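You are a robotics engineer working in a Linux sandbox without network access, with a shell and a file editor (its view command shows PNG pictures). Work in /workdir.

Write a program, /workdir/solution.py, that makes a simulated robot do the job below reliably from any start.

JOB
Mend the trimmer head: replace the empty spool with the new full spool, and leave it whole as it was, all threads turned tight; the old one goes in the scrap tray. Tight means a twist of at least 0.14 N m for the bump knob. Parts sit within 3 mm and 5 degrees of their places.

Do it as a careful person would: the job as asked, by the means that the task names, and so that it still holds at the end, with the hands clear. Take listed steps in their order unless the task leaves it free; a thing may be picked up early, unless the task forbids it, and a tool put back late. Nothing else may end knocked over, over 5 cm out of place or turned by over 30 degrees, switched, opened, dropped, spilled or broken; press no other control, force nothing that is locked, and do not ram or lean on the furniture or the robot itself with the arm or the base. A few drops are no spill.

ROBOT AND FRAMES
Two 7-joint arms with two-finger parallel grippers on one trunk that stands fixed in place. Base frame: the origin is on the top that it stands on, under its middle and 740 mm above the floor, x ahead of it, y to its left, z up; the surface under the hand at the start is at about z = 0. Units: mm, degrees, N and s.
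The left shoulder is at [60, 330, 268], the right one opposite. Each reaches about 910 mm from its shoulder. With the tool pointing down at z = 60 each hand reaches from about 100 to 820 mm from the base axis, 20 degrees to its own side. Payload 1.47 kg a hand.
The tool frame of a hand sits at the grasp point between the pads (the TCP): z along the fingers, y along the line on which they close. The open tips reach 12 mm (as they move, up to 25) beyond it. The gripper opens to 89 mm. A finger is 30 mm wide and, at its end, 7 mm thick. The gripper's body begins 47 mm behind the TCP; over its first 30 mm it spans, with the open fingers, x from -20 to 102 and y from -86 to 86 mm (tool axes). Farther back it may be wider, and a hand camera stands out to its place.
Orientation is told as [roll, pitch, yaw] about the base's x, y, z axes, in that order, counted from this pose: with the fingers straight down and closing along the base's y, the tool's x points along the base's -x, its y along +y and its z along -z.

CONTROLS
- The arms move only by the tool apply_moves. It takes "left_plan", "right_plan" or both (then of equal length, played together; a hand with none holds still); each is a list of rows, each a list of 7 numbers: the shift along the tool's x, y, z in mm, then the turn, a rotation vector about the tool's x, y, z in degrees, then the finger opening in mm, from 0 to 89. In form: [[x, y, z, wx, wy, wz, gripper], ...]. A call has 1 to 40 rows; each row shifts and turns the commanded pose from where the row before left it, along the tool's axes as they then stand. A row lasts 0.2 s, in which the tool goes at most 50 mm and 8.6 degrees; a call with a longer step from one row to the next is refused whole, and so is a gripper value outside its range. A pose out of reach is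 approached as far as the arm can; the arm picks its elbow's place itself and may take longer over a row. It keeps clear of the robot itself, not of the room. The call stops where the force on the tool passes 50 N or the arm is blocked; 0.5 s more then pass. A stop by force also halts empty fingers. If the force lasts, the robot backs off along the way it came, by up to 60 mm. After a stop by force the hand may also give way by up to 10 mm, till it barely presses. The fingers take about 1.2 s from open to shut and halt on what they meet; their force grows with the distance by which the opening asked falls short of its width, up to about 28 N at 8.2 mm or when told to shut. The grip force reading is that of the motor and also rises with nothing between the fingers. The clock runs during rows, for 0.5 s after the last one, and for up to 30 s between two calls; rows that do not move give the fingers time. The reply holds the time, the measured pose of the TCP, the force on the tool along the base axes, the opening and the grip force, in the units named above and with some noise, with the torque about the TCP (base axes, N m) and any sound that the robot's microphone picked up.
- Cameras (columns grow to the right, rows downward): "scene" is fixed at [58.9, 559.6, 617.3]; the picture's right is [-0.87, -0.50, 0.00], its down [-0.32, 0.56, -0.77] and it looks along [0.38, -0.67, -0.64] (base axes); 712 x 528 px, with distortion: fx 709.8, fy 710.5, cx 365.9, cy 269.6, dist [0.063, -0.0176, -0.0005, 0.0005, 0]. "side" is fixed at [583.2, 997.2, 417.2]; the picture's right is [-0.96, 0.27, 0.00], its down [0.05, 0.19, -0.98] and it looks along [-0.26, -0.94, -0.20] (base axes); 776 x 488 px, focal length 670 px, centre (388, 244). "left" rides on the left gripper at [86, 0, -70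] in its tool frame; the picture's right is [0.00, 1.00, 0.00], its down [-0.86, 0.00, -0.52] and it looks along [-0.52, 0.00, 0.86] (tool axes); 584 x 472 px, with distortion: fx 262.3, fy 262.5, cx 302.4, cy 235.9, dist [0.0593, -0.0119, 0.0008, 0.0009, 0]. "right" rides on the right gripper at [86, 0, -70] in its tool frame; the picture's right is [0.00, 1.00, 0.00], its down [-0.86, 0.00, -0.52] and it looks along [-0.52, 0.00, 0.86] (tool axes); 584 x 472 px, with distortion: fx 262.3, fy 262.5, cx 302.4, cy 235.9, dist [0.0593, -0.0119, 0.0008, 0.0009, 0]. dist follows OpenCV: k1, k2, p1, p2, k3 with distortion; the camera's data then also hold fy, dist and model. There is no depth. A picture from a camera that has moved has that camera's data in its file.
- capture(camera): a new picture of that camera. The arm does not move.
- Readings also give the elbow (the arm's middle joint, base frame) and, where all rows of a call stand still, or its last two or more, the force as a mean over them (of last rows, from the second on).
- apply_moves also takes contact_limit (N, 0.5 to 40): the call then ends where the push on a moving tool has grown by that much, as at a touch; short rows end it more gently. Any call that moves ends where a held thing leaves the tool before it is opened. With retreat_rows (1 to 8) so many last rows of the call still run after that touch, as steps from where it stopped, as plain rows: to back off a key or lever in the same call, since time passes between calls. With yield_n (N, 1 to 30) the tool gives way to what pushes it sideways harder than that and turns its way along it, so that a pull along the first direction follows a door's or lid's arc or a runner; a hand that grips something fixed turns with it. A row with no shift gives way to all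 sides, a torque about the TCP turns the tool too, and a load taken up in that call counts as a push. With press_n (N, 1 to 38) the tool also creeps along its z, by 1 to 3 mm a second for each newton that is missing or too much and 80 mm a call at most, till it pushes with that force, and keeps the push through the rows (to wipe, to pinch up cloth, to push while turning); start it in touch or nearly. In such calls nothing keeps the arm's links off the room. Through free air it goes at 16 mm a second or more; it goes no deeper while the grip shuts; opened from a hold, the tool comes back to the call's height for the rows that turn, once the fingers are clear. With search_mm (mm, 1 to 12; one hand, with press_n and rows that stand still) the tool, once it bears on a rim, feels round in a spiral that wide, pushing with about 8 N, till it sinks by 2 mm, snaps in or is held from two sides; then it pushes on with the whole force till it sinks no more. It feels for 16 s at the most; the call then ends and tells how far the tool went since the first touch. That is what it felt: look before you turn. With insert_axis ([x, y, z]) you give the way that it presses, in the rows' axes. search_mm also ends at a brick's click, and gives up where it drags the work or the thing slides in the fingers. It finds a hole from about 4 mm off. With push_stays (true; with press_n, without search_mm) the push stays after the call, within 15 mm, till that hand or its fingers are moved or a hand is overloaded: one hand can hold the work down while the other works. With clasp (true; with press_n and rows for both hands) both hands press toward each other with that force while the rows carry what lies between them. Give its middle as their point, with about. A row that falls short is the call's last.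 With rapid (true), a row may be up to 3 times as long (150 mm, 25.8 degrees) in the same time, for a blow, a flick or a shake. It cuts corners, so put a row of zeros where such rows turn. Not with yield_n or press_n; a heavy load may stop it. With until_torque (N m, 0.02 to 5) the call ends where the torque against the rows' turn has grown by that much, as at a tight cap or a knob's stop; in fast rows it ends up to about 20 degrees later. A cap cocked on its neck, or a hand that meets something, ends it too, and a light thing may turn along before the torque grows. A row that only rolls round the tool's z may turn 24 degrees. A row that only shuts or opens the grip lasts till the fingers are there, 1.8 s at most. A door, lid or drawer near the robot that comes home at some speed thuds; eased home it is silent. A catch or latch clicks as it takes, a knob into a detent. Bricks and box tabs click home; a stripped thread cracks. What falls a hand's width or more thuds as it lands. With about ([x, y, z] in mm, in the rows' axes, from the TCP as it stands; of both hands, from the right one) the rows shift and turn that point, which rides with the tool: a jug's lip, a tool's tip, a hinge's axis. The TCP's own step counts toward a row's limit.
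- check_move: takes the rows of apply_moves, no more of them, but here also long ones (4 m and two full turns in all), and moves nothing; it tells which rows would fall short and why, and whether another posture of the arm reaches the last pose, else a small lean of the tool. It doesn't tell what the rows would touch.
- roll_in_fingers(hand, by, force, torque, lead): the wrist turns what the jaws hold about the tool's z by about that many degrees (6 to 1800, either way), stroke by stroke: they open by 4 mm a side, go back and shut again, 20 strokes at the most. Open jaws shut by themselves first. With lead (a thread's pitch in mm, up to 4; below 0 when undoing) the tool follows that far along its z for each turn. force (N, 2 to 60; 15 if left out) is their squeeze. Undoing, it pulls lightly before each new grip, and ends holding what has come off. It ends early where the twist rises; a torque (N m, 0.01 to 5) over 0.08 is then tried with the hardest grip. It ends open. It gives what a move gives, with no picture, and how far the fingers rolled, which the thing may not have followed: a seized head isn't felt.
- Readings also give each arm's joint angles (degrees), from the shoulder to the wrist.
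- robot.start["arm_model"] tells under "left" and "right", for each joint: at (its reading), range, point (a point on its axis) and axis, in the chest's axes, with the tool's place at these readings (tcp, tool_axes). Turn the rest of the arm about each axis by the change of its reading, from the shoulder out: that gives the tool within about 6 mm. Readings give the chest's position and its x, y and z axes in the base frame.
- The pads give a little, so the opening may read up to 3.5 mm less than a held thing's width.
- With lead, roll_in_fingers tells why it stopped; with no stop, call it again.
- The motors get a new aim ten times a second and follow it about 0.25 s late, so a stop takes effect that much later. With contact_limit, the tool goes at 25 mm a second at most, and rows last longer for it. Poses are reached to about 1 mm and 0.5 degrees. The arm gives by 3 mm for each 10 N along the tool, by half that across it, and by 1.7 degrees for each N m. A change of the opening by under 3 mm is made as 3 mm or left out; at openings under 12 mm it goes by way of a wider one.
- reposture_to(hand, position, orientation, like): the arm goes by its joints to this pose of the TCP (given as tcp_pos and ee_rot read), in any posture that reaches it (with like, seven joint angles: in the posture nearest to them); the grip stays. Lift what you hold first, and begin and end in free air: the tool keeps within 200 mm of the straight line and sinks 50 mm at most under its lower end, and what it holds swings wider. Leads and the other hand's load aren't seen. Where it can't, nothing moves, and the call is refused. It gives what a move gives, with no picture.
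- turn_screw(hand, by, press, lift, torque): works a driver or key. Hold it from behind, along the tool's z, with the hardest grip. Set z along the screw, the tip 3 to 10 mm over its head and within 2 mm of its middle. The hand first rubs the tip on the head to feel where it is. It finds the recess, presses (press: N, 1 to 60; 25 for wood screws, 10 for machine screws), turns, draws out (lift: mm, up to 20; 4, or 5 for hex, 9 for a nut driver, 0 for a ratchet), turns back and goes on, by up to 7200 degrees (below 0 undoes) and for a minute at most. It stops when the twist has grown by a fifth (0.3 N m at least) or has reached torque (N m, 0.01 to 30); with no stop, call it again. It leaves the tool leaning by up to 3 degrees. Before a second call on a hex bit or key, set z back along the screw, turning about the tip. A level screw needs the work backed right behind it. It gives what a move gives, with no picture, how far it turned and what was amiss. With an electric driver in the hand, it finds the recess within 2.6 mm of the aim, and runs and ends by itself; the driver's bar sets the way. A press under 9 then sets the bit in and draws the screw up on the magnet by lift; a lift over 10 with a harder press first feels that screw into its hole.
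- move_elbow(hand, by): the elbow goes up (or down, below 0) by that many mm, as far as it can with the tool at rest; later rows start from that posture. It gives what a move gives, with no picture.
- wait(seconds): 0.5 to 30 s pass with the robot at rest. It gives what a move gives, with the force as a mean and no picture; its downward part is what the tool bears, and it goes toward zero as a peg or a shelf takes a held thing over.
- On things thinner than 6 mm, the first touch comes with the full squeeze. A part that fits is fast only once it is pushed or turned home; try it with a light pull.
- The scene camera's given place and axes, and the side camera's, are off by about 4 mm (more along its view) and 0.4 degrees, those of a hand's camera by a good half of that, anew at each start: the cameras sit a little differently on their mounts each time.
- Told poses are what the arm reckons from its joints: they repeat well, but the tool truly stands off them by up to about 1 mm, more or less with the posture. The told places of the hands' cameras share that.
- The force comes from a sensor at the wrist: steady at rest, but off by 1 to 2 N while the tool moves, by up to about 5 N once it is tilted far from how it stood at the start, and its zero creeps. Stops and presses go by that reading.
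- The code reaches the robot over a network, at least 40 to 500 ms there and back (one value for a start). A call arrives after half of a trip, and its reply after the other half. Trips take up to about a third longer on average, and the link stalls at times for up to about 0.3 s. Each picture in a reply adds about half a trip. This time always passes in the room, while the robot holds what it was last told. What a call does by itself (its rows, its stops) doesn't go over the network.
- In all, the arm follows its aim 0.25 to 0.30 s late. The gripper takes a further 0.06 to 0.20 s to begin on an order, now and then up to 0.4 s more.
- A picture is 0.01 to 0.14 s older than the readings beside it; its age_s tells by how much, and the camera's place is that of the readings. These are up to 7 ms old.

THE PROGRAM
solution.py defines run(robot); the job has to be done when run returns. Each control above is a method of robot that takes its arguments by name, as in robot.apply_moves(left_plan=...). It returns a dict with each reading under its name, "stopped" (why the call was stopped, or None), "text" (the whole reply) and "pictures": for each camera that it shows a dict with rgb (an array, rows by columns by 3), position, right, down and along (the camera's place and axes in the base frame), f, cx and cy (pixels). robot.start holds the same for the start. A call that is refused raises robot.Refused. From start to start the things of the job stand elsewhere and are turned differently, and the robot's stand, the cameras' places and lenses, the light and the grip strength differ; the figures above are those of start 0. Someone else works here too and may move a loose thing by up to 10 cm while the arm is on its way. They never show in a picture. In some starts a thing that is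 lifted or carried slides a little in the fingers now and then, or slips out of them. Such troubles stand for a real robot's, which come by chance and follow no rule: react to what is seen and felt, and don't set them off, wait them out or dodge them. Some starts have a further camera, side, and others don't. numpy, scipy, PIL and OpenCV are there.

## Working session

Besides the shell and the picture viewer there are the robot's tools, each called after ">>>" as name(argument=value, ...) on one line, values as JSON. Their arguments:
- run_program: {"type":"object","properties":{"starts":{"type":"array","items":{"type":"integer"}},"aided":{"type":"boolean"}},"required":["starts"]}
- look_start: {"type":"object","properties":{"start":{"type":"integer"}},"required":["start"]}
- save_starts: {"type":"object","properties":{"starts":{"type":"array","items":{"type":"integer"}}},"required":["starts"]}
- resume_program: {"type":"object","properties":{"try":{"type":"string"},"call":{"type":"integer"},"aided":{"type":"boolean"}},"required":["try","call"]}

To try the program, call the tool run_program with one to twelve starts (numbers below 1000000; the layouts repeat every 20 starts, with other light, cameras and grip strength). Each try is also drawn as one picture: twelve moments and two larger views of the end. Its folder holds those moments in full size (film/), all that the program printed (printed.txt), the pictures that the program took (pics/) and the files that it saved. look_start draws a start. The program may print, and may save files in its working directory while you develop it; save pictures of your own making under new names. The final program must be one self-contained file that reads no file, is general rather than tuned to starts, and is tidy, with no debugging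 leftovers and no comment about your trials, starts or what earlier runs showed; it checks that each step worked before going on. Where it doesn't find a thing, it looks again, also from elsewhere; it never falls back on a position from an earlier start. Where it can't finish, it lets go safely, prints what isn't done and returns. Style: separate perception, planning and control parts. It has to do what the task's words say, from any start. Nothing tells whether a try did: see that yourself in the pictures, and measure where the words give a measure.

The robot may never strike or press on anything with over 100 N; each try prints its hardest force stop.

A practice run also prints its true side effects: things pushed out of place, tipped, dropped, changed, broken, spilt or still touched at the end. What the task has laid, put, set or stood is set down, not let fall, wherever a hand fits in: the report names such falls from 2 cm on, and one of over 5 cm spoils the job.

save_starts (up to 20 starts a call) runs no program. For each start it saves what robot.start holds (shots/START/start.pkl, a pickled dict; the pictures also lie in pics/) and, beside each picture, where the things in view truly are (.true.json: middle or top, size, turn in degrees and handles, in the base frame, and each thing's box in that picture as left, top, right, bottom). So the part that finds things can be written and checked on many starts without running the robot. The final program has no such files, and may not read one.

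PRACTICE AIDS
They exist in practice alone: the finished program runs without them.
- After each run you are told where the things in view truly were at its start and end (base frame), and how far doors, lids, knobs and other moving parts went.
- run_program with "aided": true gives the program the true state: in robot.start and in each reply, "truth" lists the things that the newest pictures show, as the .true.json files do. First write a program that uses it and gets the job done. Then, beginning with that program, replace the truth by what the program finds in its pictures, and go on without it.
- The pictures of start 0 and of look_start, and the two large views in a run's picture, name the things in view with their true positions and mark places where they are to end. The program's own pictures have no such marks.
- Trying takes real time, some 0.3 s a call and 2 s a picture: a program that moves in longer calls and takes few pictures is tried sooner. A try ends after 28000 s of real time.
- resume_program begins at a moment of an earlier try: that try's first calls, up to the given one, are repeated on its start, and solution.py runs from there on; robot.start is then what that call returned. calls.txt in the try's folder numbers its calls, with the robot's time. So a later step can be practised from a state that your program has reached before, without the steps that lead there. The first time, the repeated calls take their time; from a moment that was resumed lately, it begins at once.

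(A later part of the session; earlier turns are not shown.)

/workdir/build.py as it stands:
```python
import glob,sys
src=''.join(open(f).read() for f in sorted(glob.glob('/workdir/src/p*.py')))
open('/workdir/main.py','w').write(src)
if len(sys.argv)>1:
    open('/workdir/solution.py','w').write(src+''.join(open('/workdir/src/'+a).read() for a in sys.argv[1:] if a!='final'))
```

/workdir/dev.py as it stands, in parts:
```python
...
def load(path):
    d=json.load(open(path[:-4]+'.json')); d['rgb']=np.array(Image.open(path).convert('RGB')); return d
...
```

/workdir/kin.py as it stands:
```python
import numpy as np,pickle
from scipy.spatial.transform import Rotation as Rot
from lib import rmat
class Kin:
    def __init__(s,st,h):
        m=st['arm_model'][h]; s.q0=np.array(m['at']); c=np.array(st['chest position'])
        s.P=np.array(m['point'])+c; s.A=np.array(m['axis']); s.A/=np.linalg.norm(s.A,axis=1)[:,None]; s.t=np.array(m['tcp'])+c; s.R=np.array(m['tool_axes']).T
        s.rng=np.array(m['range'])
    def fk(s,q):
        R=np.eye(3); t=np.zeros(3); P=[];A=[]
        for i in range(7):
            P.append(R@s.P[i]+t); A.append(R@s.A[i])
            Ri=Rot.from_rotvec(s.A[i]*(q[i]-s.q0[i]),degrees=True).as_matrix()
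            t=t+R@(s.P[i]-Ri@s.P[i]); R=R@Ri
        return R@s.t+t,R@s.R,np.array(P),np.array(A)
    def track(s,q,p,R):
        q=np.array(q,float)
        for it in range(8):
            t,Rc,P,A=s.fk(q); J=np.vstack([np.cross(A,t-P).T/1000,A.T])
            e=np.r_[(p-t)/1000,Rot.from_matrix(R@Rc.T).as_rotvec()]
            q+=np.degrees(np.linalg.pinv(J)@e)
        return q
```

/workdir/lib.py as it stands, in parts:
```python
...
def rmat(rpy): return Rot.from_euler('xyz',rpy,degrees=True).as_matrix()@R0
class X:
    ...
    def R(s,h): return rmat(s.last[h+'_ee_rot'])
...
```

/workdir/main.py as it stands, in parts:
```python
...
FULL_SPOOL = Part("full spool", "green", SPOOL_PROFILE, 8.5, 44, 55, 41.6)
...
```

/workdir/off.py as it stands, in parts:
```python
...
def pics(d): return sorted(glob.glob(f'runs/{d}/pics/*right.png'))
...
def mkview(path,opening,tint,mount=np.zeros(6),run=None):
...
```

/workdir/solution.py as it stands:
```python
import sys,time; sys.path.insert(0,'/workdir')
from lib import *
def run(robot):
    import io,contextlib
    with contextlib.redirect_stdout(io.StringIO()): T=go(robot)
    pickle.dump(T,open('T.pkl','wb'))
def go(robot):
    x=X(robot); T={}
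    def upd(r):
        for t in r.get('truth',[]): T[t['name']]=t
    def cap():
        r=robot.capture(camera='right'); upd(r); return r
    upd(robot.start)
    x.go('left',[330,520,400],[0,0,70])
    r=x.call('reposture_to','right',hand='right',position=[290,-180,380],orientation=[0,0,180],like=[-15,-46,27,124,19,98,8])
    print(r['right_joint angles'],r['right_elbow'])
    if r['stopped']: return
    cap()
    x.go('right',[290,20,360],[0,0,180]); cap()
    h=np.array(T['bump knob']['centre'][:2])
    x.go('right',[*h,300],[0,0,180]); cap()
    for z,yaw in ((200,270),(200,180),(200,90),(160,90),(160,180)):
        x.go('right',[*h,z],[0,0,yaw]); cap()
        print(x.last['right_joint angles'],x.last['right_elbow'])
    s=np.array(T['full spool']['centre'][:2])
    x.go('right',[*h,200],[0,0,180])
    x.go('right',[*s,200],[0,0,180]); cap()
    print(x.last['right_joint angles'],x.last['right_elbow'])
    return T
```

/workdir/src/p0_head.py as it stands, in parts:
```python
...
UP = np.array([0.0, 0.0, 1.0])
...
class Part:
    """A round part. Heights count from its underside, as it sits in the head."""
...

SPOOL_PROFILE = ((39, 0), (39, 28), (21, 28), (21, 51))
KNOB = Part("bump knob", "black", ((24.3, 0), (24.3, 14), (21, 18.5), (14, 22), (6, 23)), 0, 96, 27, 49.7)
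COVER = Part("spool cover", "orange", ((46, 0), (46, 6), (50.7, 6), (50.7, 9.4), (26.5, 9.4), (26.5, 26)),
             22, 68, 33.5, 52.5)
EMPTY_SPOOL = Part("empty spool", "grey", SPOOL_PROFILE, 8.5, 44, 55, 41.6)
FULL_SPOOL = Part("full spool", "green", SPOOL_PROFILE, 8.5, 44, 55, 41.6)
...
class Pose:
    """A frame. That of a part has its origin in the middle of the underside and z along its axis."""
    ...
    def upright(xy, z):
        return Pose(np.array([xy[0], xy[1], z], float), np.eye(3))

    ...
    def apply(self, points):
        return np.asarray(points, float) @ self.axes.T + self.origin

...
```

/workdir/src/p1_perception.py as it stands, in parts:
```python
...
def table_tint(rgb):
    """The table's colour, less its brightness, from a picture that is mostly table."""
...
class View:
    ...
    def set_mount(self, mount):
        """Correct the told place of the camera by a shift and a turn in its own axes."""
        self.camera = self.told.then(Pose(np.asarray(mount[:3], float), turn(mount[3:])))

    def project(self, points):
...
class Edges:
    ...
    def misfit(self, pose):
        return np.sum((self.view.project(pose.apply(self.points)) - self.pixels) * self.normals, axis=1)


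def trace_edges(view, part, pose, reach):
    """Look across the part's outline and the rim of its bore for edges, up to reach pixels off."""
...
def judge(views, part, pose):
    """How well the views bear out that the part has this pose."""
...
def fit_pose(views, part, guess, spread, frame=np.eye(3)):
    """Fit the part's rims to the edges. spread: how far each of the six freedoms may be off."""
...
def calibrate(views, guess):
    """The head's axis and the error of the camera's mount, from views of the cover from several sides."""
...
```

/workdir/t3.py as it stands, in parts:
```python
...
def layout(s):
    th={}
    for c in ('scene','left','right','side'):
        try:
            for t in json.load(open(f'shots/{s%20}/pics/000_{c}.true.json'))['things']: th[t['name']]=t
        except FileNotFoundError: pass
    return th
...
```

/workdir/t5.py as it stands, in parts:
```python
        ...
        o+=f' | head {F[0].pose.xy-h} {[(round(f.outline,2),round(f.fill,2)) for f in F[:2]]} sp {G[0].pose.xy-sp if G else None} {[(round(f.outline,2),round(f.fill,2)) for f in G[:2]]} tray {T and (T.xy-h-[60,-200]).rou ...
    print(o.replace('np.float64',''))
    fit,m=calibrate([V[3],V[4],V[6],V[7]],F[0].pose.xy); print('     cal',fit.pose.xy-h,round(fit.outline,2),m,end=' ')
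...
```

View /workdir/v/a.png

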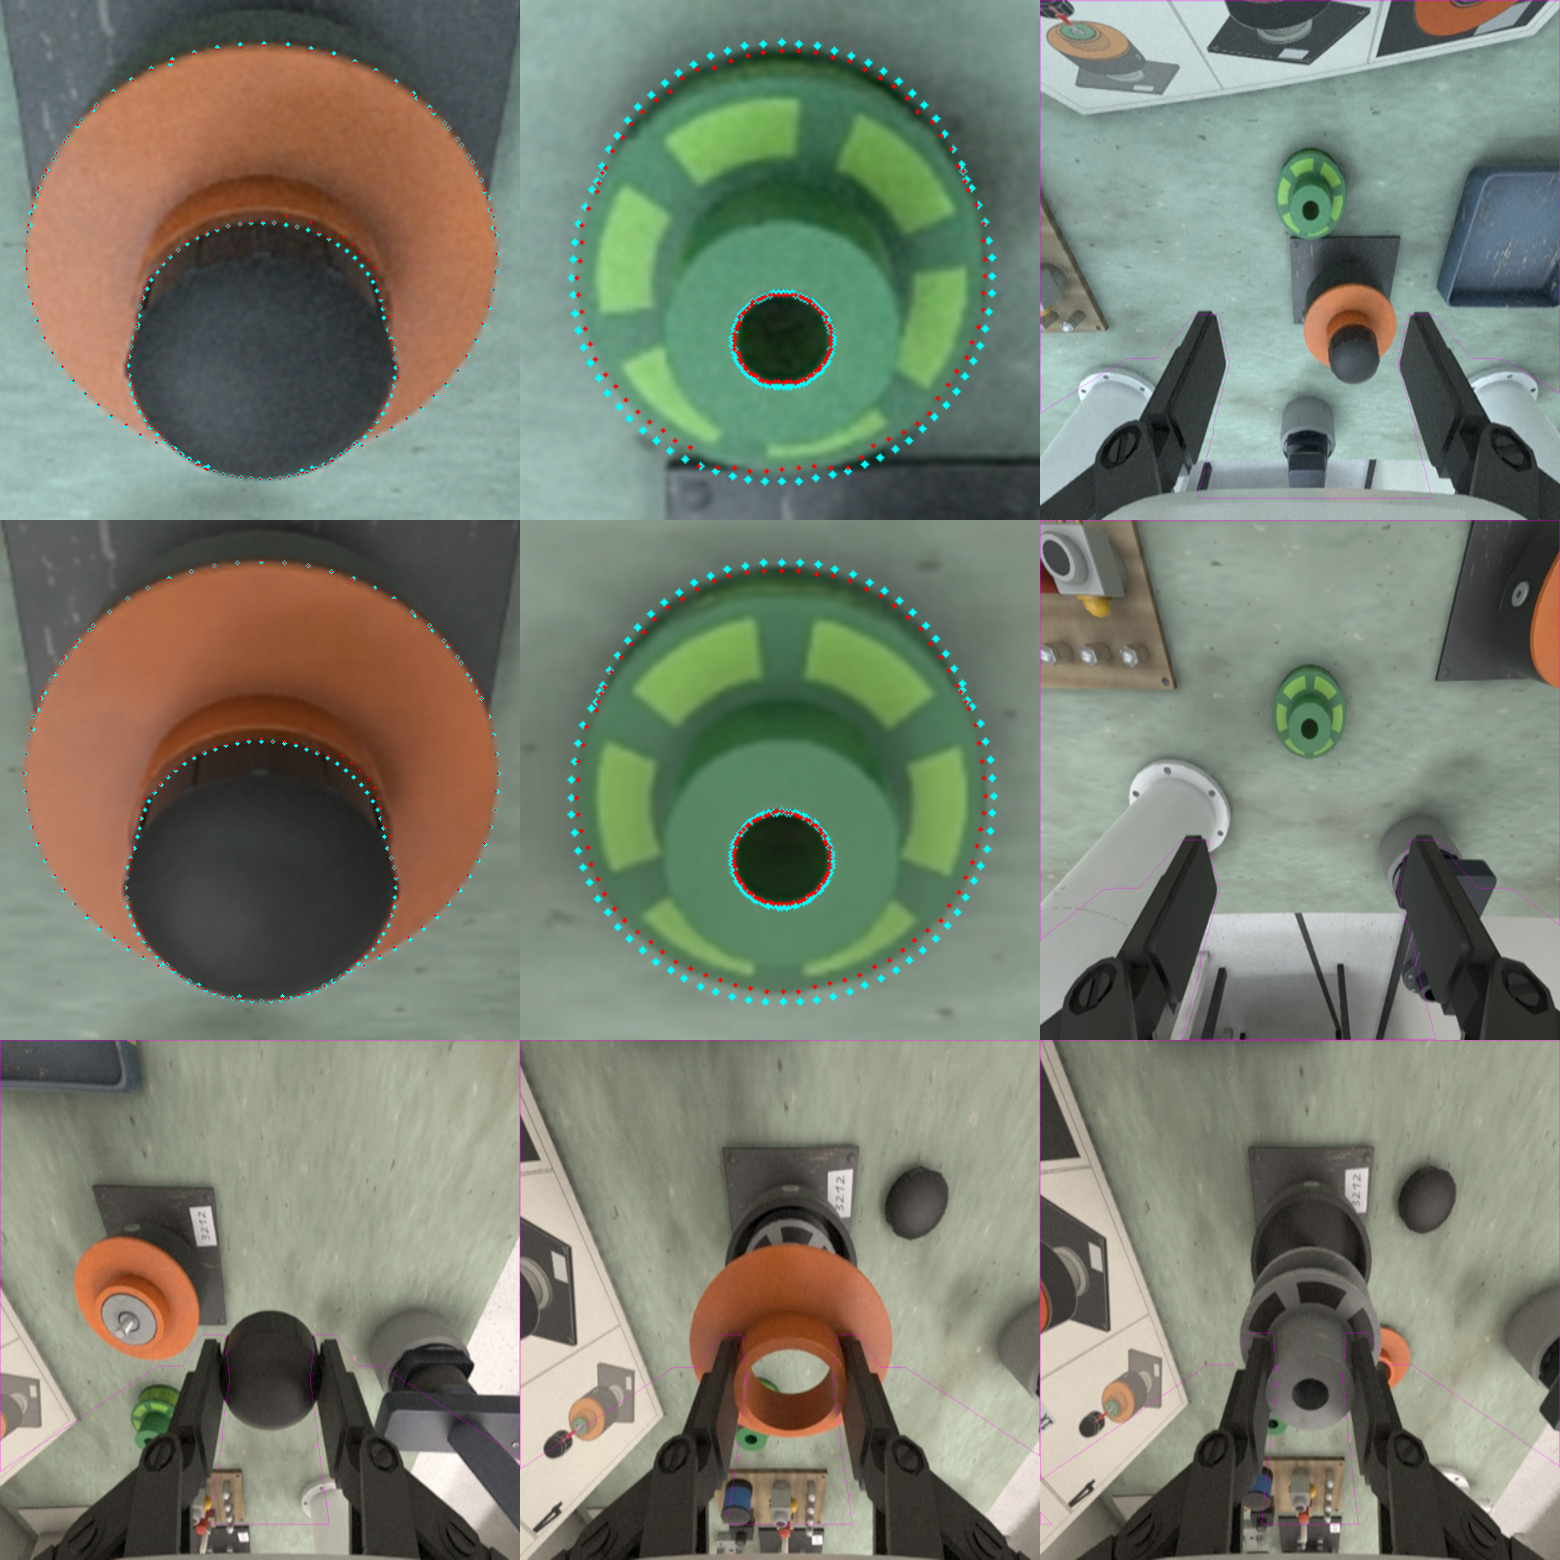

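```bash
cd /workdir && cat > t7.py <<'E'
from off import *
import dataclasses
D=[]
for d in sorted(glob.glob('runs/01[56]_*')):
    d=d[5:]; s=int(d.split('start')[1]); th=layout(s); P=pics(d)
    tint=table_tint(load(P[1])['rgb']); V=[mkview(p,88.8,tint) for p in P[1:]]
    D.append((V,np.array(th['bump knob']['centre'][:2]),np.array(th['full spool']['centre'][:2])))
for r,z0,z1 in ((50.7,6,9.4),(52,6,9.4),(52,8,9.4),(52,7,10),(51.5,6,9.4)):
    main.COVER_DISC=Part('d','orange',((r,z0),(r,z1)),0,68,0,0); M=[];rms=[];sp=[]
    for V,h,s in D:
        U=[V[2],V[3],V[4],V[5],V[6],V[7]]
        fit,m=calibrate(U,h); M.append(np.r_[m,fit.pose.xy-h])
        e=np.concatenate([trace_edges(v,main.COVER_DISC,fit.pose,2.5).misfit(fit.pose) for v in U]); rms.append(np.median(abs(e)))
        V[8].set_mount(m); f=fit_pose([V[8]],FULL_SPOOL,Pose.upright(s,0),(6,6,10,0,0,0)); sp.append(f.pose.origin-[*s,0])
    print(r,z0,z1,'mean',np.mean(M,0),'sd',np.std(M,0),'rms',np.mean(rms).round(3),'spool',np.mean(sp,0),np.std(sp,0))
E
python3 t7.py
```

```text
50.7 6 9.4 mean [-0.11  0.29  4.91  0.   -0.03 -0.   -0.08  0.17] sd [0.89 0.76 3.19 0.1  0.14 0.02 0.4  0.46] rms 0.298 spool [-3.49  0.25 -8.29] [0.55 0.65 0.84]
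52 6 9.4 mean [-0.09  0.07 -0.02 -0.2  -0.04 -0.01 -0.09  0.18] sd [0.93 0.77 3.26 0.11 0.15 0.02 0.41 0.47] rms 0.195 spool [-1.72  0.25 -4.33] [0.54 0.66 0.76]
52 8 9.4 mean [-0.11  0.55  0.4  -0.07 -0.03 -0.01 -0.09  0.17] sd [0.91 0.78 3.26 0.11 0.16 0.02 0.41 0.46] rms 0.213 spool [-1.73  0.25 -4.36] [0.55 0.66 0.77]
52 7 10 mean [-0.1   0.5  -0.46 -0.18 -0.04 -0.01 -0.09  0.19] sd [0.92 0.78 3.25 0.1  0.15 0.02 0.4  0.47] rms 0.192 spool [-1.73  0.26 -3.72] [0.53 0.66 0.76]
51.5 6 9.4 mean [-0.09  0.2   1.87 -0.11 -0.04 -0.   -0.09  0.18] sd [0.92 0.77 3.23 0.1  0.15 0.02 0.4  0.47] rms 0.23 spool [-2.39  0.25 -5.83] [0.53 0.66 0.78]
```

```bash
cd /workdir && sed -i 's/(46, 6), (50.7, 6), (50.7, 9.4)/(46, 7), (52, 7), (52, 9.4)/' src/p0_head.py && python3 build.py && cat > t8.py <<'E'
from off import *
from scipy.optimize import minimize
D=[]
for d in sorted(glob.glob('runs/01[56]_*')):
    d=d[5:]; s=int(d.split('start')[1]); th=layout(s); P=pics(d)
    tint=table_tint(load(P[1])['rgb']); V=[mkview(p,88.8,tint) for p in P[1:]]
    h=np.array(th['bump knob']['centre'][:2]); fit,m=calibrate(V[2:8],h)
    for v in V: v.set_mount(m)
    D.append((V,fit.pose.xy,np.array(th['full spool']['centre'][:2])))
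def pooled(part,floor,which,use):
    for it in range(3):
        E=[]
        for V,h,s in D:
            xy=h if which=='head' else s
            U=[v for v in (V[i] for i in use) if judge([v],part,Pose.upright(xy,floor)).seen>.95]
            pose=Pose.upright(xy,floor) if which=='head' else fit_pose(U,part,Pose.upright(xy,floor),(3,3,0,0,0,0)).pose
            for v in U:
                e=trace_edges(v,part,pose,3)
                if len(e.points)==0: continue
                rad=e.points.copy(); rad[:,2]=0; rad/=np.linalg.norm(rad,axis=1)[:,None]
                p0=v.project(pose.apply(e.points))
                dr=((v.project(pose.apply(e.points+rad))-p0)*e.normals).sum(1); dz=((v.project(pose.apply(e.points+UP))-p0)*e.normals).sum(1)
                E.append(np.c_[np.hypot(e.points[:,0],e.points[:,1]).round(2),e.points[:,2].round(2),dr,dz,-e.misfit(pose)])
        E=np.vstack(E); new=[]
        for r,z in list(part.profile)+([(part.bore,part.height)] if part.bore else []):
            k=E[(abs(E[:,0]-r)<.02)&(abs(E[:,1]-z)<.02)]
            x=np.zeros(2)
            if len(k)>20: x=least_squares(lambda x:np.r_[k[:,2:4]@x-k[:,4],x*1.0],x,loss='cauchy',f_scale=.4).x
            new.append((round(r+x[0],1),round(z+x[1],1)))
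            if it==2: print('  ',(r,z),len(k),x,np.median(abs(k[:,4])).round(2) if len(k) else '')
        n=len(part.profile)
        part=Part(part.name,part.colour,tuple(new[:n]),new[n][0] if part.bore else 0,0,0,0)
pooled(FULL_SPOOL,0,'sp',range(1,9)); pooled(KNOB,96,'head',range(2,8))
E
python3 t8.py | sed 's/np.float64//g'
```

```text
   ((38.3), (1.0)) 2182 [ 0.01 -0.09] 0.37
   ((38.9), (25.1)) 2627 [-0.01 -0.2 ] 0.31
   ((21.0), (28.0)) 0 [0. 0.] 
   ((20.9), (50.5)) 1294 [ 0.06 -0.12] 0.25
   ((8.3), (50.5)) 4684 [-0.    0.29] 0.26
   ((25.5), (-3.2)) 2147 [ 0.01 -0.1 ] 0.46
   ((24.9), (14.3)) 2390 [-0.   -0.03] 0.28
   ((22.1), (19.0)) 1328 [ 0.46 -0.62] 0.28
   ((14.0), (22.0)) 0 [0. 0.] 
   ((6.0), (23.0)) 0 [0. 0.] 
```

```bash
cd /workdir && python3 - <<'E'
s=open('src/p0_head.py').read()
s=s.replace("((39, 0), (39, 28), (21, 28), (21, 51))","((38.5, 0.5), (39, 25), (21, 25), (21, 50.7))")
s=s.replace("((24.3, 0), (24.3, 14), (21, 18.5), (14, 22), (6, 23))","((25, 0), (25, 14.3), (22.3, 18.7), (15, 22), (6, 23))")
s=s.replace("SPOOL_PROFILE, 8.5, 44, 55, 41.6","SPOOL_PROFILE, 8.25, 44, 53, 41.6")
open('src/p0_head.py','w').write(s)
E
python3 build.py; cat > t9.py <<'E'
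import pickle,numpy as np
from kin import *
np.set_printoptions(precision=0,suppress=True,linewidth=200)
k=Kin(pickle.load(open('shots/0/start.pkl','rb')),'right')
def fast(q,p,R):
    for it in range(2):
        t,Rc,P,A=k.fk(q); J=np.vstack([np.cross(A,t-P).T/1000,A.T])
        q=q+np.degrees(np.linalg.pinv(J)@np.r_[(p-t)/1000,Rot.from_matrix(R@Rc.T).as_rotvec()])
    return q
for h in [(208,-50),(208,-150),(308,-50),(308,-150)]:
    q=np.array([-12.5,-45.6,26.2,124.1,18.6,97.7,9.1]); cur=np.array([290,-180,380,180.]); out=[]
    def go(*t,tag=None):
        global q,cur
        t=np.array(t,float); n=int(max(np.linalg.norm(t[:3]-cur[:3])/25,abs(t[3]-cur[3])/8,1)); ey=0; mg=999
        for i in range(1,n+1):
            c=cur+(t-cur)*i/n; q=fast(q,c[:3],rmat([0,0,c[3]])); ey=min(ey,k.fk(q)[2][3,1]); mg=min(mg,np.minimum(q-k.rng[:,0],k.rng[:,1]-q).min())
        cur=t
        if tag: out.append(f'{tag} ey {ey:.0f} mg {mg:.0f}')
    go(310,20,360,180); go(*h,190,240,tag='cal'); go(*h,160,70); go(*h,123,70,tag='low')
    for i in range(12): go(*h,123,250,tag='st' if i in(0,11) else None); go(*h,123,70)
    for yaw in (180,):
        go(*h,180,yaw); go(h[0],h[1]+200,180,yaw); go(h[0],h[1]+200,27,yaw,tag='spot'); go(h[0],h[1]+200,180,yaw); go(*h,180,yaw); go(*h,97,yaw,tag='head');go(*h,180,yaw)
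    q0,c0=q,cur
    for yaw in (70,120,180):
        q,cur=q0,c0; go(h[0]+60,h[1]-200,180,yaw); go(h[0]+60,h[1]-200,57,yaw,tag=f'tray{yaw}')
    go(h[0]+60,h[1]-200,180,180); go(*h,180,250); go(*h,123,250,tag='again')
    print(h,'limit',h[1]-290,' | '.join(out))
E
python3 t9.py
```

```text
(208, -50) limit -340 cal ey -326 mg 33 | low ey -211 mg 31 | st ey -295 mg 27 | st ey -274 mg 28 | spot ey -149 mg 57 | head ey -259 mg 28 | tray70 ey -149 mg 9 | tray120 ey -198 mg 8 | tray180 ey -261 mg 6 | again ey -314 mg 27
(208, -150) limit -440 cal ey -366 mg 20 | low ey -213 mg 17 | st ey -331 mg 13 | st ey -309 mg 14 | spot ey -192 mg 45 | head ey -280 mg 12 | tray70 ey -122 mg 5 | tray120 ey -192 mg 3 | tray180 ey -256 mg 2 | again ey -356 mg 12
(308, -50) limit -340 cal ey -285 mg 42 | low ey -162 mg 40 | st ey -273 mg 36 | st ey -272 mg 36 | spot ey -146 mg 47 | head ey -264 mg 35 | tray70 ey -210 mg 24 | tray120 ey -261 mg 22 | tray180 ey -291 mg 22 | again ey -294 mg 36
(308, -150) limit -440 cal ey -303 mg 30 | low ey -163 mg 27 | st ey -286 mg 24 | st ey -282 mg 24 | spot ey -204 mg 52 | head ey -263 mg 23 | tray70 ey -230 mg 22 | tray120 ey -273 mg 20 | tray180 ey -300 mg 20 | again ey -306 mg 24
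```

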